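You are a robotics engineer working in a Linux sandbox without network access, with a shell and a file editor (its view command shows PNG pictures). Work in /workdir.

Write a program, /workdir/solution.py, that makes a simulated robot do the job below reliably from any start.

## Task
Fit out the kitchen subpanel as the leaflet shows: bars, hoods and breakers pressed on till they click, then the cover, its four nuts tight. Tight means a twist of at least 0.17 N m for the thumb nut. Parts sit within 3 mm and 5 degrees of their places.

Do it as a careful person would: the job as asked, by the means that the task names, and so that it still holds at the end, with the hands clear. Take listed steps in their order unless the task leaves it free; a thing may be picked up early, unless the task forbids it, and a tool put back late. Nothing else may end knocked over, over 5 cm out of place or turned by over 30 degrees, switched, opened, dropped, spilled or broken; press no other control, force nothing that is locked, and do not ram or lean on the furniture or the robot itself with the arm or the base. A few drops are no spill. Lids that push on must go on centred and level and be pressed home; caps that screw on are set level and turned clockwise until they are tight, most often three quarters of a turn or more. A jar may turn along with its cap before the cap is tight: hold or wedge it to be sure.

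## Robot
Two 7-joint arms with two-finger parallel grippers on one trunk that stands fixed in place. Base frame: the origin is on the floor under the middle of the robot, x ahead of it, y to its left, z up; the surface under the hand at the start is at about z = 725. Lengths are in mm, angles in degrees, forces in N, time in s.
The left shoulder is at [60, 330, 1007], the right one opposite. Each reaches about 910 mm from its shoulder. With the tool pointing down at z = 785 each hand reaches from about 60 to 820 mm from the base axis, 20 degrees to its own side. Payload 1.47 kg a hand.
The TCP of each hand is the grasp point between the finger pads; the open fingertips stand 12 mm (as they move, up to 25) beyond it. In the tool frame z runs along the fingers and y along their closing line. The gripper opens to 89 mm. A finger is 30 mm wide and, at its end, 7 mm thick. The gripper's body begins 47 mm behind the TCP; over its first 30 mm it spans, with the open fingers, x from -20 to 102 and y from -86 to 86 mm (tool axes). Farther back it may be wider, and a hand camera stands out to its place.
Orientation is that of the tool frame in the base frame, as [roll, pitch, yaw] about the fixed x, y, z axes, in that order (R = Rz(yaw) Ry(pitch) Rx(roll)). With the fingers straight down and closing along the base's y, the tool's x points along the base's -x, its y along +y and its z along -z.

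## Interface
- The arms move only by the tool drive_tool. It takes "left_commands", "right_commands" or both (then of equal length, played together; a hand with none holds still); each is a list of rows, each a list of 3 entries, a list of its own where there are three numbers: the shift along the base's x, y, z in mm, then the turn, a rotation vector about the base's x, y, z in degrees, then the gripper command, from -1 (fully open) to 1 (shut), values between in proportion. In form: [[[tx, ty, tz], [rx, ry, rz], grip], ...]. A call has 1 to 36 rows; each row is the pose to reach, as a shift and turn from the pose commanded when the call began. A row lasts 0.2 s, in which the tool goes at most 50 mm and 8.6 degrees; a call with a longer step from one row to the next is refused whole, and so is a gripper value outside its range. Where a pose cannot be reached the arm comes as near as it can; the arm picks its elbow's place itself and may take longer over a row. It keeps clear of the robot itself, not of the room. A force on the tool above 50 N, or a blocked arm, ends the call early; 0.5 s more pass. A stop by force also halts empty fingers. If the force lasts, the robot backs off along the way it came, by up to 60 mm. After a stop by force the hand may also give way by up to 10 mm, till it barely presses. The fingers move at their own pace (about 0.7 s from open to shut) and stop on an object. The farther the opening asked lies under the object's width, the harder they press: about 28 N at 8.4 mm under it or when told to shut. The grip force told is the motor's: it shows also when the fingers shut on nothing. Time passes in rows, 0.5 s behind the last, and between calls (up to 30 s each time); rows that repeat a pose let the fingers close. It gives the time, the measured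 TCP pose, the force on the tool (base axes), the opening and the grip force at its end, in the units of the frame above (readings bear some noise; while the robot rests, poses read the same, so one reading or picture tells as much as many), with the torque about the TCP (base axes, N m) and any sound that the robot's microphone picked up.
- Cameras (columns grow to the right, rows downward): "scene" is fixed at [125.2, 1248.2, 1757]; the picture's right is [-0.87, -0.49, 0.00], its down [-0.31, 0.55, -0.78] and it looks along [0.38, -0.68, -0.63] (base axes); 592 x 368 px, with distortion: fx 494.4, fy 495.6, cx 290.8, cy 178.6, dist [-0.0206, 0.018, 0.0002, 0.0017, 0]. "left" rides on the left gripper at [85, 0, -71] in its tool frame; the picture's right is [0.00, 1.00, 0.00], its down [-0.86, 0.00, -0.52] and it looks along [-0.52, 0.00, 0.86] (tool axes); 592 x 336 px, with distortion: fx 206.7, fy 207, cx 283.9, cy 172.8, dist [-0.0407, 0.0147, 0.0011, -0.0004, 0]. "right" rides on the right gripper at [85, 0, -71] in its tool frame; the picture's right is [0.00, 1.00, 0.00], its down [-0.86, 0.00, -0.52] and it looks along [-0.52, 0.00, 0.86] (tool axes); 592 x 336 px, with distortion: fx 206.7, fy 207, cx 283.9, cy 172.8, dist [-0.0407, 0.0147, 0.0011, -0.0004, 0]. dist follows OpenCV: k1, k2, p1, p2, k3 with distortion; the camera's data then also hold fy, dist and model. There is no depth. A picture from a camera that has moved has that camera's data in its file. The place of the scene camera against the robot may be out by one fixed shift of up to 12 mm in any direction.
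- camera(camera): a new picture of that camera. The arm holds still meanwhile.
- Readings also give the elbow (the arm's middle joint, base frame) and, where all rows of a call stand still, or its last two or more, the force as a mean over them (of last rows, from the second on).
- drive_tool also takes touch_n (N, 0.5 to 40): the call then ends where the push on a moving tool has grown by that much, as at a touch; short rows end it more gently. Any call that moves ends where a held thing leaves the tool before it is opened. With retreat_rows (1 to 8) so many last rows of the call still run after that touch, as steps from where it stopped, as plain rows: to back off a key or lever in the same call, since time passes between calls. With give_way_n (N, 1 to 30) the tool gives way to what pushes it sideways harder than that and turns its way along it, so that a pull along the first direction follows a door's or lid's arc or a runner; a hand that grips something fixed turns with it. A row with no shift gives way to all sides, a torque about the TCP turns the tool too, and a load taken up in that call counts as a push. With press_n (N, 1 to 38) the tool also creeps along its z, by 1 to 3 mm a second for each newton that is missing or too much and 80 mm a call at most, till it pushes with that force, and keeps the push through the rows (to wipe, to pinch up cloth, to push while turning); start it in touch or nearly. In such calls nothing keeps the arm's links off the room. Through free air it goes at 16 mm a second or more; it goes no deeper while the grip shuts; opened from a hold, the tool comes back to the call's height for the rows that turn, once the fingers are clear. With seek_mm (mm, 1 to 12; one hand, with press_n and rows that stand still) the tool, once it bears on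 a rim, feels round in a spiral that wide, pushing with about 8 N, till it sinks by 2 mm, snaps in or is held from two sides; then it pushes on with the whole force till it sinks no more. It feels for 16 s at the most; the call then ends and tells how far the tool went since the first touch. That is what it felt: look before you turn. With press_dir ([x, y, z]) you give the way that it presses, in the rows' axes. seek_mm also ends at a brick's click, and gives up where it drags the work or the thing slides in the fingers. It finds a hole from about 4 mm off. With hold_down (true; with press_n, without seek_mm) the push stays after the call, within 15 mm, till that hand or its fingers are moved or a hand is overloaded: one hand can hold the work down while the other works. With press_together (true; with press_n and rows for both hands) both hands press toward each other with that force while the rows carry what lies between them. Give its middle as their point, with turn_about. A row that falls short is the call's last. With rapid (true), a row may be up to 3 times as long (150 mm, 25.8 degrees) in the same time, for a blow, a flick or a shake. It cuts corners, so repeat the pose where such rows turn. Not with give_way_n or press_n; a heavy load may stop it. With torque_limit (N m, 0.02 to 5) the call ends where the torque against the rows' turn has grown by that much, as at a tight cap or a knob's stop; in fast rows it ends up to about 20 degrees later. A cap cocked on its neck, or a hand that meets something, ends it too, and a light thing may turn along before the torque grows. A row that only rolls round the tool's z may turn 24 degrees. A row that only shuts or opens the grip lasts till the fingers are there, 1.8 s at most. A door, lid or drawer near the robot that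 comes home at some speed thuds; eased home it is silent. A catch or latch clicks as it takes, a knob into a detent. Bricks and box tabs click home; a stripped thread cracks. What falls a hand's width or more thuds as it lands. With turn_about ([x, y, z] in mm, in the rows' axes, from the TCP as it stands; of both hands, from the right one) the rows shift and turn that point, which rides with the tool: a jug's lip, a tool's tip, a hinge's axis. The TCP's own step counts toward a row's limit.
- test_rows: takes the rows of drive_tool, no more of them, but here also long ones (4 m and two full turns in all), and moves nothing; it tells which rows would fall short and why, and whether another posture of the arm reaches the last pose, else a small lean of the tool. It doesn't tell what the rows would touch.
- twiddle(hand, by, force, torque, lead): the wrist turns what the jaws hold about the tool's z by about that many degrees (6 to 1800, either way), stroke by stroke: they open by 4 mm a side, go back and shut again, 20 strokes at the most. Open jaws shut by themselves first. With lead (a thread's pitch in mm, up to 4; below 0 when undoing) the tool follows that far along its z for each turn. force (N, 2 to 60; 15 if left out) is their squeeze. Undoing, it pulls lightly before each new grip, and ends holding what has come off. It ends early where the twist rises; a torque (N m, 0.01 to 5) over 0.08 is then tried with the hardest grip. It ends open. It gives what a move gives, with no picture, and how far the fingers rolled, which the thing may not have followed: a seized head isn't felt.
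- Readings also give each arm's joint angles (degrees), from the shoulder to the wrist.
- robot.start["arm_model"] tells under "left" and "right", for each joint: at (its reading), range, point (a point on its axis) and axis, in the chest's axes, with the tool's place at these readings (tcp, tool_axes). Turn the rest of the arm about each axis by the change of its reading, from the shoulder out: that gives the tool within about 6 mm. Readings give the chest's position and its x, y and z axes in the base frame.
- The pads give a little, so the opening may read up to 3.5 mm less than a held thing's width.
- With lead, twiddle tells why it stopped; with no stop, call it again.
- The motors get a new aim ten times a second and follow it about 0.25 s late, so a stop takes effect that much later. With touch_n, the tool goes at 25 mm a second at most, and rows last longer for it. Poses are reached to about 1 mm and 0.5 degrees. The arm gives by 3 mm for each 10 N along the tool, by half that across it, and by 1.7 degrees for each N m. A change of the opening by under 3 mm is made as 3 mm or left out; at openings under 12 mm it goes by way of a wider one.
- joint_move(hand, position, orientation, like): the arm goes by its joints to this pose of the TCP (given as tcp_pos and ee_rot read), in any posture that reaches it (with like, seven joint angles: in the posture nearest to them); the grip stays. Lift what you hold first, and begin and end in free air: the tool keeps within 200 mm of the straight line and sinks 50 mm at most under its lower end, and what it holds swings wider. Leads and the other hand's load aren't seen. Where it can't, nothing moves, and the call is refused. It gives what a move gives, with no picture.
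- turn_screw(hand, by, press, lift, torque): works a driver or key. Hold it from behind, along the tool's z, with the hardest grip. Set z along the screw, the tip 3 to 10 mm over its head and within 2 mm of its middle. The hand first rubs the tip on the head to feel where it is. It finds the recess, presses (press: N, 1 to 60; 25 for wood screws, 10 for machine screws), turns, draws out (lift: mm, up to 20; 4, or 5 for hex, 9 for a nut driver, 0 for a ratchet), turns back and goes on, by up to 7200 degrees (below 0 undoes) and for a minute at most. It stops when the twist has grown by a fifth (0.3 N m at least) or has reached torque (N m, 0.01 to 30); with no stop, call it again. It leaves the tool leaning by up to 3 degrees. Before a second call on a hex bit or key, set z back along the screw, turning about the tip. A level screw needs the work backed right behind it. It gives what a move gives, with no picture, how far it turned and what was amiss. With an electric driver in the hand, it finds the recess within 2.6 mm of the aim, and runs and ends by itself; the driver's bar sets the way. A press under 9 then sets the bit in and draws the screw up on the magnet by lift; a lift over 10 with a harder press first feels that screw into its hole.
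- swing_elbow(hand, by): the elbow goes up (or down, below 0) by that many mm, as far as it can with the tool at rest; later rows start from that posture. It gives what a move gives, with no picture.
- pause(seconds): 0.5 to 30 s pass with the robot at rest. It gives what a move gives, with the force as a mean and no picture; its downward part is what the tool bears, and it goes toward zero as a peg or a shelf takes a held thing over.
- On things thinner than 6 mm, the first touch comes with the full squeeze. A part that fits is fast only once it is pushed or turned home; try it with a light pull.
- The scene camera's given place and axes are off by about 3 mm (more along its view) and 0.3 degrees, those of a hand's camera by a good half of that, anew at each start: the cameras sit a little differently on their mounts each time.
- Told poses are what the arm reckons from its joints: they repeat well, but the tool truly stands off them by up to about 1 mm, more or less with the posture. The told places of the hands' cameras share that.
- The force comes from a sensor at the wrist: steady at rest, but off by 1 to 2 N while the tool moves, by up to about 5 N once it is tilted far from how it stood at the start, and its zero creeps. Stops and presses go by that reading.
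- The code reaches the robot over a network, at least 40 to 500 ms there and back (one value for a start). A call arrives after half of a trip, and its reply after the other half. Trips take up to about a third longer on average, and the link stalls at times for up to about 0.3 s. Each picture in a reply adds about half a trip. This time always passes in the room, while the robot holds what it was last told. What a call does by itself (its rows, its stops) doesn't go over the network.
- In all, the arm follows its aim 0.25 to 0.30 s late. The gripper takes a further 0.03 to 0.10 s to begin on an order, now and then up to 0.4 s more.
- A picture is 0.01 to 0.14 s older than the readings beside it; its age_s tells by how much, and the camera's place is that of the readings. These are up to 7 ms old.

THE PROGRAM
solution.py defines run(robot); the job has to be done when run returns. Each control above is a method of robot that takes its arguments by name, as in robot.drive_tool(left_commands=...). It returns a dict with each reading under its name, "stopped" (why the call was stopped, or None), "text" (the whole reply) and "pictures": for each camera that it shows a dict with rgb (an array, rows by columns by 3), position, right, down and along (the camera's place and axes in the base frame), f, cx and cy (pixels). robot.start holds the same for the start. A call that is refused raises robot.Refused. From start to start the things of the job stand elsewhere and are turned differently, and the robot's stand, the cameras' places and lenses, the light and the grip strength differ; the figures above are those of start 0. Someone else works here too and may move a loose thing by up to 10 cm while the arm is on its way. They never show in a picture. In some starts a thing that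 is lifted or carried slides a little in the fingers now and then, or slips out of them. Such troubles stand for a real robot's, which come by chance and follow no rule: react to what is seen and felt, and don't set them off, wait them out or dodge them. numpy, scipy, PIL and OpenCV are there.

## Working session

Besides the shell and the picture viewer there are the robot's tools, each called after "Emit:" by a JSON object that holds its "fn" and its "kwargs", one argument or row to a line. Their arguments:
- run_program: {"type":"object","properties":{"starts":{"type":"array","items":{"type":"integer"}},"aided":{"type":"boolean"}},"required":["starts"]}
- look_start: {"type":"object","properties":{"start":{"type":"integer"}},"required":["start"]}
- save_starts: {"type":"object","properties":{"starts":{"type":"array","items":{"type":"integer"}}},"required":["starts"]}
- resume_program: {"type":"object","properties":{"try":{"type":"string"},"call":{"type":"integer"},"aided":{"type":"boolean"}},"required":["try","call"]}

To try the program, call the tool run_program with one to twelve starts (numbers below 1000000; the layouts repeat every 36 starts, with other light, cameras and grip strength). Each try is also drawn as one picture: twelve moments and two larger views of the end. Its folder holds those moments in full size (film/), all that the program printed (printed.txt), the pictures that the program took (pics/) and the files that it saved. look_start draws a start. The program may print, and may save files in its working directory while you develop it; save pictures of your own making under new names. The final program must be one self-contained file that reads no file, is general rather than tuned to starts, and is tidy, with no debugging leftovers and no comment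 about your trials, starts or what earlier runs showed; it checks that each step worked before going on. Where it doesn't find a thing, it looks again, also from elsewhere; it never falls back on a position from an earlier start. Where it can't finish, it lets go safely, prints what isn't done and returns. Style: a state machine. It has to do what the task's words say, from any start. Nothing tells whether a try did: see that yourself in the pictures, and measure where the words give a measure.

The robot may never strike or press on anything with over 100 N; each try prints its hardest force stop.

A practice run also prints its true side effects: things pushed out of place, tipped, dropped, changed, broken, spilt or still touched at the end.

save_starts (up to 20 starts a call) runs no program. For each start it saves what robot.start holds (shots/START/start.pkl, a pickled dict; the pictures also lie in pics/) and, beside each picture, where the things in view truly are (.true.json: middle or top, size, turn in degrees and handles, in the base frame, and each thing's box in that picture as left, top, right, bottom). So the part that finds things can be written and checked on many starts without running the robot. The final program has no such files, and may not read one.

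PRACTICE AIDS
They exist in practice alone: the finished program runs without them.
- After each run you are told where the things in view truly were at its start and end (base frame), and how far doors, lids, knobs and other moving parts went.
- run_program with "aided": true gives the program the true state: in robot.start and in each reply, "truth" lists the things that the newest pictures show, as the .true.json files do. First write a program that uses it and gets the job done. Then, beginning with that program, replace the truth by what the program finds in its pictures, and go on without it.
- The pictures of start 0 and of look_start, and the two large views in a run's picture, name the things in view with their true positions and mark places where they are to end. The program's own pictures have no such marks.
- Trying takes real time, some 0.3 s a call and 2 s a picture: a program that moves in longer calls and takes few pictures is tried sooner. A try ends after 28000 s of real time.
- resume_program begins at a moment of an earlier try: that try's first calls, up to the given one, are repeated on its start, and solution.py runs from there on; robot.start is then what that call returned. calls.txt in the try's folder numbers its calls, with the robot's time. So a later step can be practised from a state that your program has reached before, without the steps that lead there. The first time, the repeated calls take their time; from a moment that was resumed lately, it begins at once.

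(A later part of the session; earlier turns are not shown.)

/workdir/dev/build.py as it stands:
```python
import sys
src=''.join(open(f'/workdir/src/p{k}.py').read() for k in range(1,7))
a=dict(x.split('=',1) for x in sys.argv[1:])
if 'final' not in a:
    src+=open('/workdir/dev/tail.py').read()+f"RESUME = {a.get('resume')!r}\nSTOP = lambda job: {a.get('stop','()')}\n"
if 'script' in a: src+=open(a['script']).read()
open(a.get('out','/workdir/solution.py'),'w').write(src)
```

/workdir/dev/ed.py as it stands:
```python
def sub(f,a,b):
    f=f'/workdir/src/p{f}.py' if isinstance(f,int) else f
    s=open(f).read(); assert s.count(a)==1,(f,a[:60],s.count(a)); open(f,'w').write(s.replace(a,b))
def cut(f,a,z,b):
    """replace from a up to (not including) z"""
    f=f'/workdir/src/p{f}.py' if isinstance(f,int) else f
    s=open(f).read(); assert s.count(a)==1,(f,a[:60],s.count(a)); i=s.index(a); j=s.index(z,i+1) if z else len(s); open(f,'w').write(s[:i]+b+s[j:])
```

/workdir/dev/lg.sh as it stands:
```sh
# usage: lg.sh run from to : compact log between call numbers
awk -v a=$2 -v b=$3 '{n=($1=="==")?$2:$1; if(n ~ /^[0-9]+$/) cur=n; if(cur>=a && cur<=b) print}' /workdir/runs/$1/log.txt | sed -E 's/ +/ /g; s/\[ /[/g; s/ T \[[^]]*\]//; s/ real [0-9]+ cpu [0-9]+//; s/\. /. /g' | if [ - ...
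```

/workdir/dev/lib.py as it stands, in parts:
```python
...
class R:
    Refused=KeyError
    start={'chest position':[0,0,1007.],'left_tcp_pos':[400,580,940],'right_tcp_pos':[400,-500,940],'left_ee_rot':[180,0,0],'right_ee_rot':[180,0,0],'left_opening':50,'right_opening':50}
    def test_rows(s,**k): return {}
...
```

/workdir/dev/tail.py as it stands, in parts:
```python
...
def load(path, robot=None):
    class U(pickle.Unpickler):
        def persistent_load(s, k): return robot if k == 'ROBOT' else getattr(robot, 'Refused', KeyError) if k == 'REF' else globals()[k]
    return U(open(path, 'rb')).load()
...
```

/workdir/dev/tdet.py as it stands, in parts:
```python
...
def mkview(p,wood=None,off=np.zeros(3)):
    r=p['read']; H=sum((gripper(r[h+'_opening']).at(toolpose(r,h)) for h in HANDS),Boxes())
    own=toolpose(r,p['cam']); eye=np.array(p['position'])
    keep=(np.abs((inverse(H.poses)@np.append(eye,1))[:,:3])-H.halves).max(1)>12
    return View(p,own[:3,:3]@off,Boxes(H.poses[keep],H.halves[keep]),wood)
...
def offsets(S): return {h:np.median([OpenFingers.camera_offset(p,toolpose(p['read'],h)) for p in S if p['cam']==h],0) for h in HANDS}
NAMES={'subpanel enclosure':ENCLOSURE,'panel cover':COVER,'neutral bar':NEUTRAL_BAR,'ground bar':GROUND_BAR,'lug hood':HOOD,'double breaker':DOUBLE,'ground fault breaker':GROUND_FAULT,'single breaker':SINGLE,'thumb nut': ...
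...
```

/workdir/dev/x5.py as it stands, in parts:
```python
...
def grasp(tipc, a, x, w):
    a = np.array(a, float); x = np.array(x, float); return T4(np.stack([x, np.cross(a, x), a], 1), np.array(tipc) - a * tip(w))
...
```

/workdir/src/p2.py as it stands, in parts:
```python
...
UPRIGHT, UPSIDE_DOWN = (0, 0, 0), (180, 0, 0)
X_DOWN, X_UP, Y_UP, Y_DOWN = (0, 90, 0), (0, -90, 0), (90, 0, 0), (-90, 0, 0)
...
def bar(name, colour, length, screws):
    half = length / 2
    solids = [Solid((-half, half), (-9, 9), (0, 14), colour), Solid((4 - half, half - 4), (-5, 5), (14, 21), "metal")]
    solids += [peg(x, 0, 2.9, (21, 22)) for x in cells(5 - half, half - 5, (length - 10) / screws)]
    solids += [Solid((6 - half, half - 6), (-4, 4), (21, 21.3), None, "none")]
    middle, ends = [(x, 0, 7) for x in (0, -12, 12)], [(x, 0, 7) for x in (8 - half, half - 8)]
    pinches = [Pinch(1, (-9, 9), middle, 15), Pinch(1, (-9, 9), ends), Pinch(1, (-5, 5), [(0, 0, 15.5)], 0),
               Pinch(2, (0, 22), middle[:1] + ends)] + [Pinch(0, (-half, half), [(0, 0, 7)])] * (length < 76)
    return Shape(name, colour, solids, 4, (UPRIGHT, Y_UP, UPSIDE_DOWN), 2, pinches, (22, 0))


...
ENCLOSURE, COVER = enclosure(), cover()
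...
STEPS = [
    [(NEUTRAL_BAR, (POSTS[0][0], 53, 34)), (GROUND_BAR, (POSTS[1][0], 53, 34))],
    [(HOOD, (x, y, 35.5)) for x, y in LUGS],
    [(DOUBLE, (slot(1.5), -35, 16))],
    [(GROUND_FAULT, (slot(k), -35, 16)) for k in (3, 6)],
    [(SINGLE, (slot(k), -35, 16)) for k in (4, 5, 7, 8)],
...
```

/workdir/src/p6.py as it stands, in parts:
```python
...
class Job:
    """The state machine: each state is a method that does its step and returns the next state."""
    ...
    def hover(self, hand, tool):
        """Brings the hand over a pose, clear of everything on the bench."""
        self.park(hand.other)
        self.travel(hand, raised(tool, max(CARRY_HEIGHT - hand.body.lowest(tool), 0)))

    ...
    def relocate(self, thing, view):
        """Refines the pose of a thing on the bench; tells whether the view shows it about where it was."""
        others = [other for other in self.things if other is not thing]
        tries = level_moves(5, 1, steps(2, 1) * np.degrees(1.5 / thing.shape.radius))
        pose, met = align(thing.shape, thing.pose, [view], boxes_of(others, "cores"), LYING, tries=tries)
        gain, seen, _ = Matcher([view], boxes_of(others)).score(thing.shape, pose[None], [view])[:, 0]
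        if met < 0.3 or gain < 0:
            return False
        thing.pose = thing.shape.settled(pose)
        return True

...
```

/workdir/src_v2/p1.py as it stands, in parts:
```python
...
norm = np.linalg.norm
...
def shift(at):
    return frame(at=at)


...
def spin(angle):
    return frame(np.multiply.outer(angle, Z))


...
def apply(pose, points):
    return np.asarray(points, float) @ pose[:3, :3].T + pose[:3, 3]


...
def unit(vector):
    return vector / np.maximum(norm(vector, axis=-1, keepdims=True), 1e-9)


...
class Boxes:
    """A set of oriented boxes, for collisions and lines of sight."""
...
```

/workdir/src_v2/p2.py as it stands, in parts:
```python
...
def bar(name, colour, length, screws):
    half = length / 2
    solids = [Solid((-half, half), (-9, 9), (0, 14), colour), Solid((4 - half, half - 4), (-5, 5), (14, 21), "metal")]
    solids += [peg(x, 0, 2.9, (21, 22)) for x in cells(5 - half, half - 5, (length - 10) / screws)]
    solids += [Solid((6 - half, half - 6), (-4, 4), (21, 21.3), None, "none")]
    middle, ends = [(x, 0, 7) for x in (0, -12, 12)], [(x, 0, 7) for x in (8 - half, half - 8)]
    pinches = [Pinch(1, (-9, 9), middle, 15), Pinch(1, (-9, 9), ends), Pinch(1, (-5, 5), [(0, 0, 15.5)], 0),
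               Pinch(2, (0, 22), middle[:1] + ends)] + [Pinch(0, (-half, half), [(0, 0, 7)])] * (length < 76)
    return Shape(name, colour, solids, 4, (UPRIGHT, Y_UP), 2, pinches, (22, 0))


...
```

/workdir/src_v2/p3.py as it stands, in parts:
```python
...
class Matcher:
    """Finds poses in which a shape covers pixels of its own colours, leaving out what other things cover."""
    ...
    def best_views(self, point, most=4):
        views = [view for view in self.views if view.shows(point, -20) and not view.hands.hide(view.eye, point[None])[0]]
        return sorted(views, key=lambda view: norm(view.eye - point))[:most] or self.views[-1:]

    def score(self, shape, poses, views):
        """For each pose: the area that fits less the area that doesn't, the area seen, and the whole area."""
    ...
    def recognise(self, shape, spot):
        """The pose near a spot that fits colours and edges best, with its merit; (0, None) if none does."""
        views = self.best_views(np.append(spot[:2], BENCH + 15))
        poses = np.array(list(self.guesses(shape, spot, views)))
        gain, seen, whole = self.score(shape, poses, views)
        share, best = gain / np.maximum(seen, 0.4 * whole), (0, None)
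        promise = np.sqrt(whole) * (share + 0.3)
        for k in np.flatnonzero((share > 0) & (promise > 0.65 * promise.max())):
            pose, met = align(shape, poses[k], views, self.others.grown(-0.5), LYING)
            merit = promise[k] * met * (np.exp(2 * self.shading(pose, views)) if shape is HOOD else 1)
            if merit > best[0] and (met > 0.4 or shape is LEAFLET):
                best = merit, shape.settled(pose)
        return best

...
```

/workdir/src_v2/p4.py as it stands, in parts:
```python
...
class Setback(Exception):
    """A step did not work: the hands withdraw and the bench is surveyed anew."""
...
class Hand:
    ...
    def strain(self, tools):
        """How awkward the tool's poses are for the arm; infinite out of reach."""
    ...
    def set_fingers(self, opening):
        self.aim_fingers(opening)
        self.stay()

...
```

View /workdir/v/a.png

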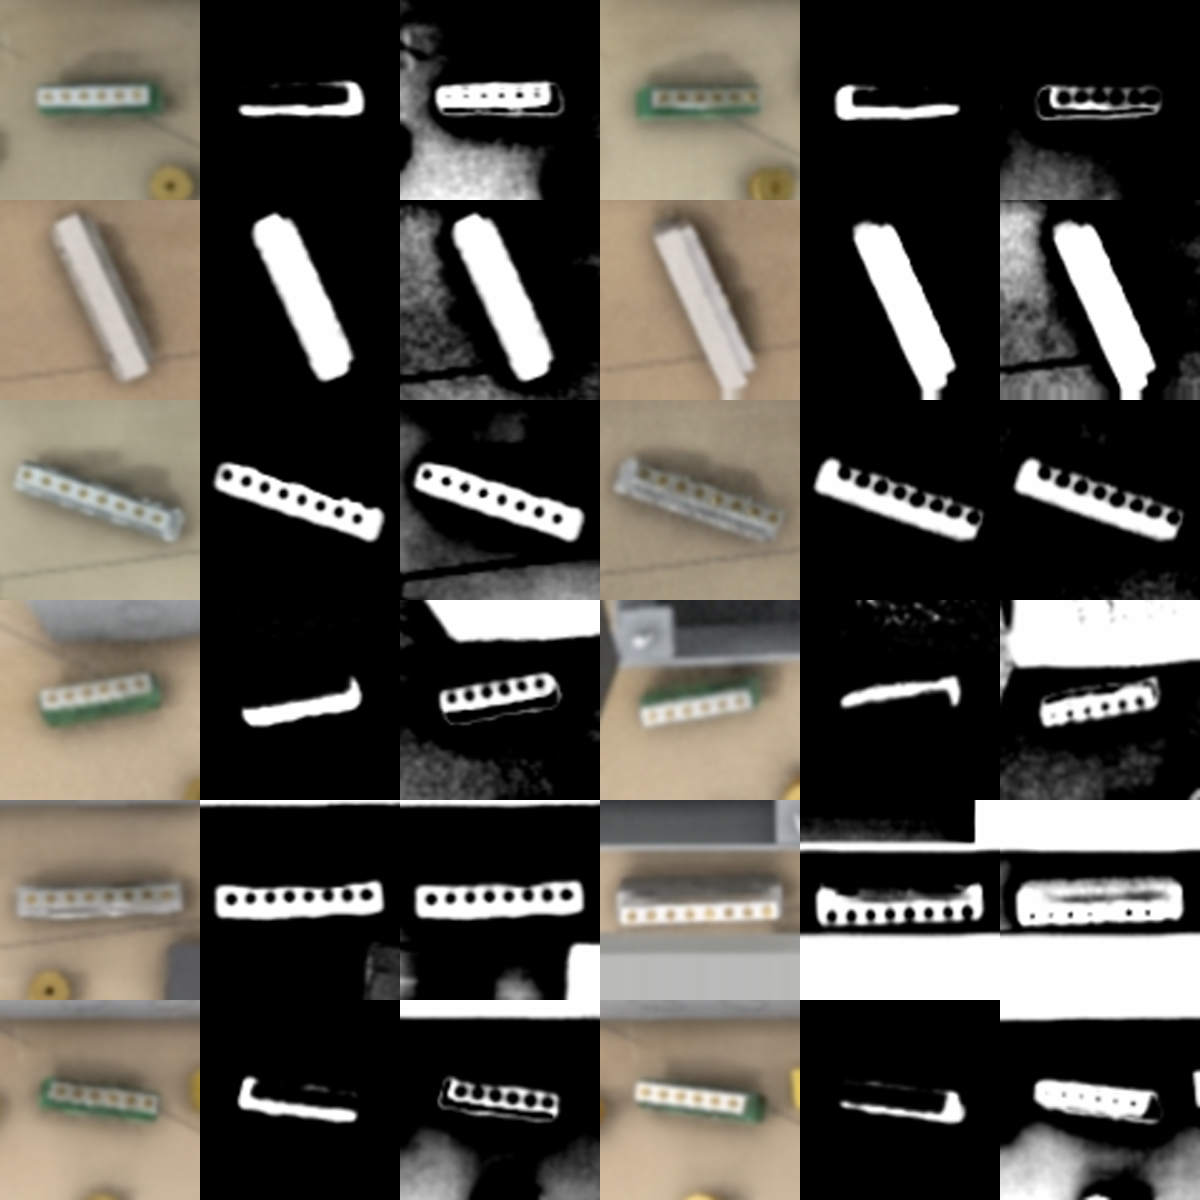

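```bash
cd /workdir && cat > /tmp/e.py <<'EOF'
from ed import *
sub(2,'(UPRIGHT, Y_UP, UPSIDE_DOWN), 2','(UPRIGHT, Y_UP), 2')
EOF
PYTHONPATH=dev python3 /tmp/e.py
cat > /tmp/t.py <<'EOF'
import sys; sys.argv=sys.argv[:1]; __name__='x'
exec(open('/workdir/dev/tdet.py').read())
for s in (0,4,9,11,2,3):
    D=pickle.load(open(f'/tmp/det{s}.pkl','rb')); S=pickle.load(open(f'/workdir/runs/010_start{s}/shots.pkl','rb'))[:10]
    off=offsets(S); V=[mkview(p,None,off[p['cam']]) for p in S]
    for n,P in D:
        if 'bar' in n and P[2,2]>-.5:
            sh=NAMES[n]; m=Matcher(V,Boxes()); vs=m.best_views(apply(P,sh.middle)); sk=sh.skin; out=[]
            for name,sel in (('base side',(sk[0][:,2]<13.9)),('ledge',abs(sk[0][:,2]-14)<.1),('metal side',(sk[0][:,2]>14.1)&(sk[0][:,2]<20.9)),('top',sk[0][:,2]>20.9)):
                sh.__dict__['skin']=(sk[0],sk[1],sk[2],sk[3]*sel); g,se,w=m.score(sh,P[None],vs)[:,0]; out.append(f'{name} {g:.0f}/{se:.0f}')
            sh.__dict__['skin']=sk; print(s,n,round(P[2,2]),out)
EOF
python3 /tmp/t.py
```

```text
0 neutral bar 0 ['base side 1085/1432', 'ledge 55/59', 'metal side 454/474', 'top -3/7']
0 ground bar 1 ['base side 71/305', 'ledge 231/364', 'metal side 76/135', 'top 31/53']
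4 neutral bar 1 ['base side -93/355', 'ledge 356/481', 'metal side 164/165', 'top 35/53']
4 ground bar 0 ['base side 1001/1222', 'ledge 42/52', 'metal side 250/292', 'top -7/9']
9 neutral bar 0 ['base side 1051/1312', 'ledge 79/88', 'metal side 440/469', 'top -4/12']
9 ground bar 1 ['base side 107/377', 'ledge 227/394', 'metal side 59/163', 'top 37/66']
11 neutral bar 1 ['base side -84/333', 'ledge 405/720', 'metal side 85/151', 'top 43/67']
11 ground bar 1 ['base side -31/290', 'ledge 106/481', 'metal side -15/123', 'top 42/67']
2 ground bar 0 ['base side 757/1000', 'ledge 39/59', 'metal side 288/330', 'top -3/9']
3 neutral bar 0 ['base side 1371/1457', 'ledge 65/73', 'metal side 436/451', 'top -6/10']
3 ground bar 0 ['base side 813/928', 'ledge 27/51', 'metal side 228/304', 'top -2/8']
```

```bash
cd /workdir && cat > /tmp/e.py <<'EOF'
from ed import *
sub(3,'(share > 0) &','(share > -0.1) &')
sub(6,'if met < 0.3 or gain < 0:','if met < 0.3 or gain < -0.1 * seen:')
EOF
PYTHONPATH=dev python3 /tmp/e.py
cat > dev/y4.py <<'EOF'

def which(robot):
    return min(range(36), key=lambda s: norm(np.subtract(pickle.load(open(f'/workdir/shots/{s}/start.pkl', 'rb'))['left_tcp_pos'], robot.start['left_tcp_pos'])))
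def experiment(job, state):
    s = which(job.hands[0].robot); rng = np.random.default_rng(s + SEED)
    S = [x for st in STEPS for x in st]
    order = SETS[s % 4]; job.steps = [[S[k]] for k in order]; done = set(); print('start', s, order)
    _insert = Job.insert
    def insert(job):
        hand = job.holder; part = hand.load; key = len(job.steps)
        if key in done: return _insert(job)
        done.add(key)
        off = (rng.uniform(-60, 60), rng.uniform(-90, 20), 0) if part.shape is COVER else (rng.uniform(-140, 140), rng.uniform(-85, 85), 0)
        at = apply(job.panel.pose, off)
        tool = job.panel.pose @ job.plan.goal @ hand.grasp.pose
        tool = shift(at - apply(job.panel.pose, job.plan.seat)) @ tool @ spin(rng.uniform(-25, 25))
        while np.isinf(hand.strain(tool)): tool = shift(unit(hand.shoulder - at) * (X + Y) * 10) @ tool
        job.hover(hand, tool); hand.set_fingers(hand.grasp.width + 20)
        raise Setback(f'DROP {part.shape.name} {np.array(off)}')
    Job.insert = insert
    return state
SEED = 0
SETS = [[0, 1, 2], [4, 5, 7], [11, 12, 13], [3, 2, 1]]
EOF
python3 dev/build.py script=dev/y4.py
```

```text
(no output)
```

Emit:
{"fn": "run_program", "kwargs": {
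  "starts": [12,17,14,15],
  "aided": true
}}

```text
start 12: the program ran to its end; ended at 3596 s after 1508 calls; force stops 0; side effects: none; picture: runs/020_start12/film.png
truly, at the start (base frame, mm): subpanel enclosure middle [663.0, 119.0, 764.0], turned -89.0 degrees; panel cover middle [599.0, 494.0, 739.0], turned -61.0 degrees; neutral bar middle [520.0, 20.0, 734.0], turned -90.0 degrees; ground bar middle [519.0, 240.0, 736.0], turned -98.0 degrees; lug hood middle [596.0, -77.0, 734.0], turned 24.0 degrees; lug hood middle [430.0, -201.0, 734.0], turned 81.0 degrees; double breaker middle [781.0, -224.0, 750.0], turned 95.0 degrees; ground fault breaker middle [507.0, -287.0, 737.0], turned 53.0 degrees; single breaker middle [579.0, -172.0, 737.0], turned 148.0 degrees; single breaker middle [743.0, -379.0, 737.0], turned -86.0 degrees; ground fault breaker middle [680.0, -112.0, 737.0], turned -13.0 degrees; single breaker middle [622.0, -288.0, 737.0], turned -87.0 degrees; single breaker middle [563.0, -381.0, 737.0], turned 81.0 degrees; thumb nut middle [445.0, 178.0, 733.0], turned -138.0 degrees; thumb nut middle [428.0, -33.0, 733.0], turned 96.0 degrees; thumb nut middle [437.0, -150.0, 733.0], turned -26.0 degrees
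truly, at the end (base frame, mm): subpanel enclosure middle [662.0, 119.0, 764.0], turned -89.0 degrees; panel cover middle [599.0, 494.0, 739.0], turned -61.0 degrees; neutral bar middle [755.0, 172.0, 740.0], turned 91.0 degrees; ground bar middle [519.0, 240.0, 736.0], turned -98.0 degrees; lug hood middle [430.0, -201.0, 734.0], turned 81.0 degrees; double breaker middle [781.0, -224.0, 750.0], turned 95.0 degrees; ground fault breaker middle [507.0, -287.0, 737.0], turned 53.0 degrees; single breaker middle [579.0, -172.0, 737.0], turned 148.0 degrees; single breaker middle [743.0, -379.0, 737.0], turned -86.0 degrees; ground fault breaker middle [680.0, -112.0, 737.0], turned -13.0 degrees; single breaker middle [622.0, -288.0, 737.0], turned -87.0 degrees; single breaker middle [563.0, -381.0, 737.0], turned 81.0 degrees; thumb nut middle [445.0, 178.0, 733.0], turned -138.0 degrees; thumb nut middle [428.0, -33.0, 733.0], turned 96.0 degrees; thumb nut middle [437.0, -150.0, 733.0], turned -26.0 degrees; thumb nut middle [475.0, 49.0, 733.0], turned 93.0 degrees
start 12 [0, 1, 2]
79 Setback in insert: DROP neutral bar [-69.8  75.9   0. ]
378 Setback in drag: the fingertips missed the neutral bar
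737 Setback in drag: the fingertips missed the neutral bar
856 Setback in drag: the fingertips missed the neutral bar
975 Setback in drag: the fingertips missed the neutral bar
1034 Setback in drag: the fingertips missed the neutral bar
1333 Setback in drag: the fingertips missed the neutral bar
1508 Not done: neutral bar, ground bar, hood
left: 3 t 3595.7 real 3416

start 17: the program ran to its end; ended at 1004 s after 463 calls; force stops 0; side effects: none; picture: runs/020_start17/film.png
truly, at the start (base frame, mm): subpanel enclosure middle [663.0, 191.0, 764.0], turned -92.0 degrees; panel cover middle [639.0, 542.0, 739.0], turned 93.0 degrees; neutral bar middle [481.0, -67.0, 734.0], turned 47.0 degrees; ground bar middle [519.0, 237.0, 736.0], turned -93.0 degrees; lug hood middle [492.0, 386.0, 734.0], turned 40.0 degrees; lug hood middle [518.0, 142.0, 734.0], turned -165.0 degrees; double breaker middle [676.0, -303.0, 750.0], turned 48.0 degrees; ground fault breaker middle [585.0, -135.0, 758.0], turned -94.0 degrees; single breaker middle [546.0, -318.0, 737.0], turned -135.0 degrees; single breaker middle [699.0, -45.0, 737.0], turned 146.0 degrees; ground fault breaker middle [581.0, -64.0, 737.0], turned -57.0 degrees; single breaker middle [795.0, -188.0, 737.0], turned 99.0 degrees; single breaker middle [647.0, -196.0, 737.0], turned -48.0 degrees; thumb nut middle [418.0, 384.0, 733.0], turned 124.0 degrees; thumb nut middle [502.0, 15.0, 733.0], turned -36.0 degrees; thumb nut middle [460.0, 224.0, 733.0], turned -159.0 degrees
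truly, at the end (base frame, mm): subpanel enclosure middle [663.0, 191.0, 764.0], turned -92.0 degrees; panel cover middle [639.0, 542.0, 739.0], turned 93.0 degrees; neutral bar middle [481.0, -67.0, 734.0], turned 47.0 degrees; ground bar middle [515.0, 237.0, 736.0], turned -94.0 degrees; lug hood middle [492.0, 386.0, 734.0], turned 40.0 degrees; lug hood middle [518.0, 142.0, 734.0], turned -165.0 degrees; double breaker middle [630.0, 245.0, 775.0], turned -92.0 degrees; ground fault breaker middle [448.0, 368.0, 737.0], turned 61.0 degrees; single breaker middle [628.0, 182.0, 775.0], turned -92.0 degrees; single breaker middle [699.0, -45.0, 737.0], turned 146.0 degrees; ground fault breaker middle [629.0, 207.0, 775.0], turned -92.0 degrees; single breaker middle [795.0, -188.0, 737.0], turned 99.0 degrees; single breaker middle [647.0, -196.0, 737.0], turned -48.0 degrees; thumb nut middle [402.0, 440.0, 733.0], turned -141.0 degrees; thumb nut middle [502.0, 15.0, 733.0], turned -36.0 degrees; thumb nut middle [459.0, 221.0, 733.0], turned -160.0 degrees
start 17 [4, 5, 7]
47 Setback in insert: DROP double breaker [ 96.6 -57.6   0. ]
177 Setback in insert: DROP ground fault breaker [-36.9 -48.5   0. ]
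256 Setback in insert: DROP single breaker [-20.1  18.9   0. ]
329 Setback in fish: the fallen single breaker doesn't come out
463 The subpanel is fitted out.
left: 0 t 1003.5 real 920

start 14: the program ran to its end; ended at 2859 s after 1437 calls; force stops 0; side effects: none; picture: runs/020_start14/film.png
truly, at the start (base frame, mm): subpanel enclosure middle [685.0, 222.0, 764.0], turned -93.0 degrees; panel cover middle [605.0, 602.0, 739.0], turned 6.0 degrees; neutral bar middle [471.0, -20.0, 734.0], turned -23.0 degrees; ground bar middle [532.0, 325.0, 734.0], turned -101.0 degrees; lug hood middle [463.0, 322.0, 734.0], turned 133.0 degrees; lug hood middle [458.0, -104.0, 734.0], turned 83.0 degrees; double breaker middle [714.0, -20.0, 750.0], turned 108.0 degrees; ground fault breaker middle [539.0, -124.0, 737.0], turned 58.0 degrees; single breaker middle [595.0, 0.0, 737.0], turned 145.0 degrees; single breaker middle [736.0, -137.0, 737.0], turned -173.0 degrees; ground fault breaker middle [523.0, -305.0, 737.0], turned 68.0 degrees; single breaker middle [642.0, -294.0, 737.0], turned -103.0 degrees; single breaker middle [484.0, 129.0, 737.0], turned 130.0 degrees; thumb nut middle [499.0, 420.0, 733.0], turned -150.0 degrees; thumb nut middle [448.0, 433.0, 733.0], turned -135.0 degrees; thumb nut middle [499.0, 210.0, 733.0], turned 31.0 degrees
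truly, at the end (base frame, mm): subpanel enclosure middle [646.0, 260.0, 764.0], turned -95.0 degrees; panel cover middle [617.0, 208.0, 802.0], turned -105.0 degrees; neutral bar middle [472.0, -20.0, 734.0], turned -25.0 degrees; ground bar middle [474.0, -207.0, 734.0], turned -180.0 degrees; lug hood middle [463.0, 322.0, 734.0], turned 133.0 degrees; lug hood middle [458.0, -104.0, 734.0], turned 83.0 degrees; double breaker middle [714.0, -20.0, 750.0], turned 108.0 degrees; ground fault breaker middle [539.0, -124.0, 737.0], turned 58.0 degrees; single breaker middle [595.0, 0.0, 737.0], turned 145.0 degrees; single breaker middle [736.0, -137.0, 737.0], turned -173.0 degrees; ground fault breaker middle [523.0, -305.0, 737.0], turned 68.0 degrees; single breaker middle [642.0, -294.0, 737.0], turned -103.0 degrees; single breaker middle [484.0, 129.0, 737.0], turned 130.0 degrees; thumb nut middle [499.0, 420.0, 733.0], turned -150.0 degrees; thumb nut middle [448.0, 433.0, 733.0], turned -135.0 degrees; thumb nut middle [510.0, 209.0, 733.0], turned 7.0 degrees
start 14 [11, 12, 13]
59 Setback in insert: DROP cover [ 39.7 -50.3   0. ]
132 Setback in fish: the fallen neutral bar doesn't come out
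205 Setback in fish: the fallen neutral bar doesn't come out
278 Setback in fish: the fallen neutral bar doesn't come out
711 Setback in fish: the fallen neutral bar doesn't come out
856 Setback in fish: the fallen neutral bar doesn't come out
929 Setback in fish: the fallen neutral bar doesn't come out
1217 Setback in fish: the fallen nut doesn't come out
1362 Setback in fish: the fallen nut doesn't come out
1436 Setback in fish: the fallen nut doesn't come out
1436 Not done: cover, nut, nut
left: 3 t 2859.1 real 2906

start 15: the program ran to its end; ended at 2378 s after 1156 calls; force stops 2, the hardest at 101 N; side effects: none; picture: runs/020_start15/film.png
truly, at the start (base frame, mm): subpanel enclosure middle [739.0, 162.0, 764.0], turned -100.0 degrees; panel cover middle [655.0, 592.0, 739.0], turned 7.0 degrees; neutral bar middle [617.0, -86.0, 734.0], turned 109.0 degrees; ground bar middle [554.0, 210.0, 736.0], turned -82.0 degrees; lug hood middle [619.0, 424.0, 734.0], turned -40.0 degrees; lug hood middle [510.0, 233.0, 734.0], turned 98.0 degrees; double breaker middle [558.0, -311.0, 750.0], turned -168.0 degrees; ground fault breaker middle [509.0, -205.0, 737.0], turned -151.0 degrees; single breaker middle [489.0, -106.0, 737.0], turned 39.0 degrees; single breaker middle [839.0, -67.0, 737.0], turned 35.0 degrees; ground fault breaker middle [729.0, -93.0, 737.0], turned 7.0 degrees; single breaker middle [675.0, -354.0, 737.0], turned -13.0 degrees; single breaker middle [770.0, -235.0, 737.0], turned 154.0 degrees; thumb nut middle [551.0, 360.0, 733.0], turned 110.0 degrees; thumb nut middle [480.0, 402.0, 733.0], turned -121.0 degrees; thumb nut middle [515.0, 69.0, 733.0], turned -44.0 degrees
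truly, at the end (base frame, mm): subpanel enclosure middle [739.0, 162.0, 764.0], turned -100.0 degrees; panel cover middle [655.0, 592.0, 739.0], turned 7.0 degrees; ground bar middle [554.0, 210.0, 736.0], turned -82.0 degrees; lug hood middle [700.0, 286.0, 771.0], turned -99.0 degrees; lug hood middle [835.0, 260.0, 740.0], turned -140.0 degrees; double breaker middle [558.0, -311.0, 750.0], turned -168.0 degrees; ground fault breaker middle [509.0, -205.0, 737.0], turned -151.0 degrees; single breaker middle [489.0, -106.0, 737.0], turned 39.0 degrees; thumb nut middle [473.0, 182.0, 733.0], turned 99.0 degrees; thumb nut middle [480.0, 402.0, 733.0], turned -121.0 degrees; thumb nut middle [515.0, 69.0, 733.0], turned -44.0 degrees
start 15 [3, 2, 1]
32 Setback in pick: the fingers missed the hood
67 Setback in insert: DROP hood [54.  53.7  0. ]
222 Setback in insert: DROP hood [-127.4   12.2    0. ]
309 Setback in choose: no way to go on with the hood
414 Setback in pick: the hood is not where it was
536 Setback in fish: the fallen hood doesn't come out
598 Setback in fish: the fallen hood doesn't come out
720 Setback in fish: the fallen hood doesn't come out
842 Setback in fish: the fallen hood doesn't come out
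869 Setback in choose: no way to go on with the hood
1110 Setback in pick: the hood is not where it was
1155 Setback in pick: the hood is not where it was
1155 Not done: hood, ground bar
left: 2 t 2377.5 real 2185
```

```bash
cd /workdir; grep -n -i "force on the tool [^c]\|above 50\|blocked" runs/020_start15/log.txt | cut -c1-420; grep -E "^(PLAN|strays|!!|   stray)" runs/020_start15/log.txt | sed -E 's/ +/ /g' | cut -c1-200
```

```text
312:368 t750 l drive3 {'press_n': 5} [804.2 281.4 773.3] F [0.3 0.1 1.2] T [-0.02, -0.01, -0.01] o 0.0 q [9, 58, -4, 66, -14, 38, 92] stops so far: 1, the hardest at 84 N | stopped in row 3 (left hand): the force on the tool passed its limit at 84 N (the readings are from after the stop); the commanded pose is now the measured one
782:986 t2016 l drive16 {'touch_n': 4.0} [812.9 282.8 772.9] F [0.  0.7 0.7] T [-0.08, 0.01, -0.04] o 0.0 q [-2, 62, 10, 58, -13, 45, -79] stops so far: 2, the hardest at 101 N | stopped in row 16 (left hand): the force on the tool passed its limit at 101 N (the readings are from after the stop); the commanded pose is now the measured one
PLAN hood left cost 5.3 w23 at [623.8 429.8 752.9] tilt 0 up [0. 0. 1.] -> (-116, -59, 35.5) [706.8 285.7 788.4] tilt 0 up [0. 0. 1.]
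!! Setback in pick: the fingers missed the hood
PLAN hood left cost 5.7 w23 at [502.8 233. 752.9] tilt 0 up [0. 0. 1.] -> (-116, -59, 35.5) [698.8 280.1 788.4] tilt 0 up [0. 0. 1.]
!! Setback in insert: DROP hood [54. 53.7 0. ]
 stray hood merit 1.56 [799.5 34.1 740.1] err [0.5 0.1 0.1]
strays [('hood', array([116.8, 81.6, 15.1]), array([799.5, 34.1, 740.1]), array([-1., -0., -0.]))] missing 0
PLAN hood left cost 42.3 w16 at [786.7 43.4 766.7] tilt 21 up [-1. -0. -0.] -> None [502.3 -0.2 763.3] tilt 21 up [-1. -0. -0.]
PLAN hood left cost 6.1 w23 at [698.1 382. 752.9] tilt 0 up [0. 0. 1.] -> (-116, -59, 35.5) [706.2 285.9 788.4] tilt 0 up [0. 0. 1.]
PLAN hood left cost 11.0 w23 at [526.6 15.2 758.1] tilt 30 up [1. 0. 0.] -> None [456.5 -1.9 753.5] tilt 60 up [0. 0. 1.]
PLAN hood left cost 4.9 w23 at [478.3 0. 752.9] tilt 0 up [0. 0. 1.] -> (-116, -11, 35.5) [746.8 279.2 788.4] tilt 0 up [0. 0. 1.]
!! Setback in insert: DROP hood [-127.4 12.2 0. ]
 stray hood merit 1.24 [791.3 294. 739.8] err [-0.7 1. 1.8]
strays [('hood', array([-138.2, 30.7, 14.8]), array([791.3, 294. , 739.8]), array([-0.1, -0. , 1. ]))] missing 0
PLAN hood left cost 13.6 w0 at [785.1 287.8 772.6] tilt 21 up [-0.1 -0. 1. ] -> None [803.3 279.5 772.6] tilt 21 up [-0.1 -0. 1. ]
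!! Setback in choose: no way to go on with the hood
 stray hood merit 1.51 [802.3 290.1 740.7] err [-0.7 1.1 2.7]
strays [('hood', array([-136.2, 42.2, 15.7]), array([802.3, 290.1, 740.7]), array([0., 0., 1.]))] missing 0
PLAN hood left cost 12.5 w0 at [794.7 285.7 773.5] tilt 21 up [0. 0. 1.] -> None [803.8 281.5 773.5] tilt 21 up [0. 0. 1.]
PLAN hood left cost 30.2 w23 at [495.7 400.4 756.5] tilt 30 up [ 0. -0. -1.] -> None [619. 429.1 753. ] tilt 60 up [1. 0. 0.]
!! Setback in pick: the hood is not where it was
 stray hood merit 1.32 [814.4 294.8 738.7] err [-0.6 1.8 0.7]
strays [('hood', array([-142.4, 52.7, 13.7]), array([814.4, 294.8, 738.7]), array([-0., -0., 1.]))] missing 0
PLAN hood left cost 17.8 w0 at [804.8 281.9 768.9] tilt 21 up [-0. -0. 1.] -> None [795. 283.6 768.9] tilt 21 up [-0. -0. 1.]
 stray hood merit 1.30 [814.4 293.6 739.2] err [-0.6 1.6 1.2]
strays [('hood', array([-141.7, 53.5, 14.2]), array([814.4, 293.6, 739.2]), array([-0., -0., 1.]))] missing 0
PLAN hood left cost 29.7 w18 at [807.1 278.9 767.5] tilt 30 up [-0. -0. 1.] -> None [621.8 417. 763.8] tilt 30 up [-0. -0. 1.]
!! Setback in fish: the fallen hood doesn't come out
 stray hood merit 1.29 [814.8 293.8 738.7] err [-0.2 1.8 0.7]
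strays [('hood', array([-141.9, 53.7, 13.7]), array([814.8, 293.8, 738.7]), array([-0., -0., 1.]))] missing 0
PLAN hood left cost 31.0 w18 at [807.4 279.3 766.8] tilt 30 up [-0. -0. 1.] -> None [637.2 434.4 763.4] tilt 30 up [-0. -0. 1.]
!! Setback in fish: the fallen hood doesn't come out
 stray nut merit 1.29 [814.2 292.6 747.5] err [263.2 -67.4 14.5]
strays [('nut', array([-140.5, 53.5, 22.5]), array([814.2, 292.6, 747.5]), array([-0.1, -0. , -1. ]))] missing 0
PLAN nut left cost 17.3 w0 at [807.9 292.6 780.1] tilt 15 up [-0.1 -0. -1. ] -> None [791.6 280.9 780.1] tilt 15 up [-0.1 -0. -1. ]
 stray hood merit 1.44 [812.4 290. 738.1] err [-0.6 2. 0.1]
strays [('hood', array([-137.7, 52.2, 13.1]), array([812.4, 290. , 738.1]), array([-0., -0., 1.]))] missing 0
PLAN hood left cost 25.8 w24 at [803.4 274. 764.9] tilt 34 up [-0. -0. 1.] -> None [629.1 402.1 762. ] tilt 34 up [-0. -0. 1.]
!! Setback in fish: the fallen hood doesn't come out
 stray hood merit 1.29 [812.4 289.3 739.3] err [-0.6 1.3 1.3]
strays [('hood', array([-136.9, 52.3, 14.3]), array([812.4, 289.3, 739.3]), array([-0.1, 0. , 1. ]))] missing 0
PLAN hood left cost 14.4 w0 at [806.1 289.3 773.1] tilt 15 up [-0.1 0. 1. ] -> None [809.6 279.9 773.1] tilt 15 up [-0.1 0. 1. ]
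 stray hood merit 1.40 [815.6 288.6 738.6] err [-0.4 2.6 0.6]
strays [('hood', array([-136.8, 55.5, 13.6]), array([815.6, 288.6, 738.6]), array([-0.1, -0. , 1. ]))] missing 0
PLAN hood left cost 23.1 w20 at [804. 279. 763.7] tilt 21 up [-0.1 -0. 1. ] -> None [623.3 415.6 760.7] tilt 21 up [-0.1 -0. 1. ]
!! Setback in fish: the fallen hood doesn't come out
!! Setback in choose: no way to go on with the hood
 stray hood merit 1.30 [815.2 288.3 739. ] err [-0.8 2.3 1. ]
strays [('hood', array([-136.7, 55. , 14. ]), array([815.2, 288.3, 739. ]), array([-0.1, 0. , 1. ]))] missing 0
PLAN hood left cost 17.9 w0 at [809.8 285.2 772.7] tilt 15 up [-0.1 0. 1. ] -> None [781.3 264.9 772.7] tilt 15 up [-0.1 0. 1. ]
 stray hood merit 1.33 [820.1 281.5 737.6] err [-0.9 2.5 -0.4]
strays [('hood', array([-130.6, 61.1, 12.6]), array([820.1, 281.5, 737.6]), array([-0.1, -0. , 1. ]))] missing 0
PLAN hood left cost 17.8 w0 at [813.9 281.5 771.7] tilt 15 up [-0.1 -0. 1. ] -> None [779. 278.2 771.7] tilt 15 up [-0.1 -0. 1. ]
 stray nut merit 1.39 [821.8 289. 747. ] err [270.8 -71. 14. ]
strays [('nut', array([-138.4, 61.4, 22. ]), array([821.8, 289. , 747. ]), array([-0.1, -0.1, -1. ]))] missing 0
PLAN nut left cost 17.4 w0 at [814.2 284.6 779. ] tilt 21 up [-0.1 -0.1 -1. ] -> None [781.4 272.4 779. ] tilt 21 up [-0.1 -0.1 -1. ]
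PLAN hood left cost 22.7 w23 at [551.1 363.2 754.4] tilt 0 up [1. 0. 0.] -> None [478.6 278.1 754.4] tilt 0 up [1. 0. 0.]
PLAN hood left cost 22.6 w23 at [554.2 358.4 754.4] tilt 0 up [1. 0. 0.] -> None [478.5 177.9 754.4] tilt 0 up [1. 0. 0.]
PLAN hood left cost 15.3 w23 at [491.4 170.9 759. ] tilt 30 up [1. 0. 0.] -> None [618.6 429.4 753. ] tilt 60 up [0. 0. 1.]
!! Setback in pick: the hood is not where it was
PLAN hood left cost 30.4 w23 at [495.6 401.7 756.5] tilt 30 up [ 0. 0. -1.] -> None [567.1 379. 753. ] tilt 60 up [1. 0. 0.]
!! Setback in pick: the hood is not where it was
!! Not done: hood, ground bar
```

```bash
cd /workdir && bash dev/lg.sh 020_start15 362 370 q 260; bash dev/lg.sh 020_start15 982 989 q 260; bash dev/lg.sh 020_start15 528 537 "" 200;  bash dev/lg.sh 020_start15 590 598 "" 200; ls runs/020_start15 | grep -E '^f0' | tr '\n' ' '
```

```text
== 362 choose
363 t727 l drive13 [399.7 579.9 940.3] F [-0.1 -0.1 0. ] o 88.7 q [-29, -7, -6, 129, -1, 57, -34] 
PLAN hood left cost 12.5 w0 at [794.7 285.7 773.5] tilt 21 up [0. 0. 1.] -> None [803.8 281.5 773.5] tilt 21 up [0. 0. 1.]
== 364 fish
365 t742 l drive14 [794.9 286.2 849.4] F [-0.1 0.2 -0.2] o 0.0 q [8, 48, -3, 71, -14, 43, 90] 
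366 t747 l drive16 {T4.0} [795.1 285.9 774.6] F [-0.5 0.3 1.2] o 0.0 q [8, 55, -4, 71, -14, 36, 92] TOUCH16
== 366 drag
367 t748 l drive3 {T4.0} [794.8 285.4 774.7] F [0.5 0. 0.7] o 0.0 q [9, 55, -4, 71, -14, 37, 92] TOUCH3
368 t750 l drive3 {P5} [804.2 281.4 773.3] F [0.3 0.1 1.2] o 0.0 q [9, 58, -4, 66, -14, 38, 92] stops so far: 1, the hardest at 84 N | STOP: the force on the tool passed its limit at 84 N (the readings are from after the stop); the commanded pose is now the me
369 t751 l drive5 [805. 281.1 849.5] F [0.1 0.3 0. ] o 0.0 q [9, 51, -4, 66, -13, 46, 90] stops so far: 1, the hardest at 84 N
== 369 survey
370 t755 l joint0 [400.1 580.6 940.3] F [0.1 0.3 0.1] o 0.0 q [-41, -7, 4, 129, 0, 57, -36] stops so far: 1, the hardest at 84 N
== 982 choose
983 t1999 l drive13 [400.6 579.3 940. ] F [-0.1 0.7 -0.1] o 88.7 q [-29, -7, -6, 129, 0, 57, -35] stops so far: 1, the hardest at 84 N
PLAN hood left cost 17.8 w0 at [813.9 281.5 771.7] tilt 15 up [-0.1 -0. 1. ] -> None [779. 278.2 771.7] tilt 15 up [-0.1 -0. 1. ]
== 984 fish
985 t2012 l drive15 [813.8 282.2 846. ] F [-0.1 0.6 -0.2] o 0.0 q [-2, 56, 11, 56, -13, 52, -80] stops so far: 1, the hardest at 84 N
986 t2016 l drive16 {T4.0} [812.9 282.8 772.9] F [0. 0.7 0.7] o 0.0 q [-2, 62, 10, 58, -13, 45, -79] stops so far: 2, the hardest at 101 N | STOP: the force on the tool passed its limit at 101 N (the readings are from after the stop); the commanded pose is now
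== 986 drag
987 t2017 l drive3 {T4.0} [813.7 281.7 773. ] F [-0.5 0.7 0.9] o 0.0 q [-1, 62, 10, 57, -13, 45, -79] stops so far: 2, the hardest at 101 N | TOUCH3
988 t2020 l drive9 {P5} [778. 278.8 767.4] F [0.1 0.6 -0.3] o 0.0 q [-3, 54, 10, 74, -14, 37, -77] stops so far: 2, the hardest at 101 N
989 t2021 l drive5 [778.6 278.9 847.5] F [-0.1 0.9 -0.4] o 0.0 q [-3, 47, 12, 73, -13, 45, -78] stops so far: 2, the hardest at 101 N
== 989 survey
== 528 choose
529 t1075 l drive13 [399.4 579.8 939.4] F [0.2 0.3 -0.1] o 88.7 stops so far: 1, the hardest at 84 N
PLAN hood left cost 29.7 w18 at [807.1 278.9 767.5] tilt 30 up [-0. -0. 1.] -> None [621.8 417. 763.8] tilt 30 up [-0. -0. 1.]
== 530 fish
531 t1085 l drive14 [807.3 279.7 839.1] F [0. 0.4 -0.2] o 29.4 stops so far: 1, the hardest at 84 N
532 t1087 l drive15 {T4.0} [807.2 279.1 803.2] F [-1.1 0.3 0.6] o 29.4 stops so far: 1, the hardest at 84 N | TOUCH10
533 t1089 l drive3 {P4 G1} [807.4 278.9 803. ] F [-2.8 0.4 4.3] o 30.1 stops so far: 1, the hardest at 84 N
534 t1090 l drive1 [806.9 278.8 799.6] F [0. 0.5 -0.3] o 0.0 stops so far: 1, the hardest at 84 N
535 t1092 l drive1 {T4.0} [806.8 279. 798.5] F [0.2 0.3 -0.3] o 0.0 stops so far: 1, the hardest at 84 N
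536 t1093 l drive1 [807.2 278. 799.3] F [-0.1 0.3 -0.6] o 8.1 stops so far: 1, the hardest at 84 N
!! Setback in fish: the fallen hood doesn't come out
== 536 recover
537 t1094 l drive4 [807. 278.3 849.3] F [0.1 0.4 -0.6] o 8.1 stops so far: 1, the hardest at 84 N
== 537 survey
== 590 choose
591 t1197 l drive13 [400. 580.2 939.4] F [0.1 0.2 0.1] o 88.7 stops so far: 1, the hardest at 84 N
PLAN hood left cost 31.0 w18 at [807.4 279.3 766.8] tilt 30 up [-0. -0. 1.] -> None [637.2 434.4 763.4] tilt 30 up [-0. -0. 1.]
== 592 fish
593 t1207 l drive18 [807. 278.5 839.3] F [-0.1 0.2 -0.1] o 30.4 stops so far: 1, the hardest at 84 N
594 t1210 l drive16 {T4.0} [807.8 279. 803.1] F [-1.3 -0.4 0.4] o 30.1 stops so far: 1, the hardest at 84 N | TOUCH10
595 t1211 l drive3 {P4 G1} [807.8 279. 803.1] F [-1.7 -0.9 3.9] o 30.1 stops so far: 1, the hardest at 84 N
596 t1213 l drive1 [806.9 279.4 799. ] F [0.4 0.1 -0.2] o 0.0 stops so far: 1, the hardest at 84 N
597 t1214 l drive1 {T4.0} [806.9 279.4 799.2] F [0.3 0.2 -0.3] o 0.0 stops so far: 1, the hardest at 84 N
598 t1215 l drive1 [806.9 279.4 799.1] F [0.3 0.3 -0.3] o 8.1 stops so far: 1, the hardest at 84 N
!! Setback in fish: the fallen hood doesn't come out
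== 598 recover
f0121_hood.jpg f0276_hood.jpg f0362_hood.jpg f0468_hood.jpg f0528_hood.jpg f0590_hood.jpg f0652_nut.jpg f0712_hood.jpg f0774_hood.jpg f0834_hood.jpg f0922_hood.jpg f0982_hood.jpg 
```

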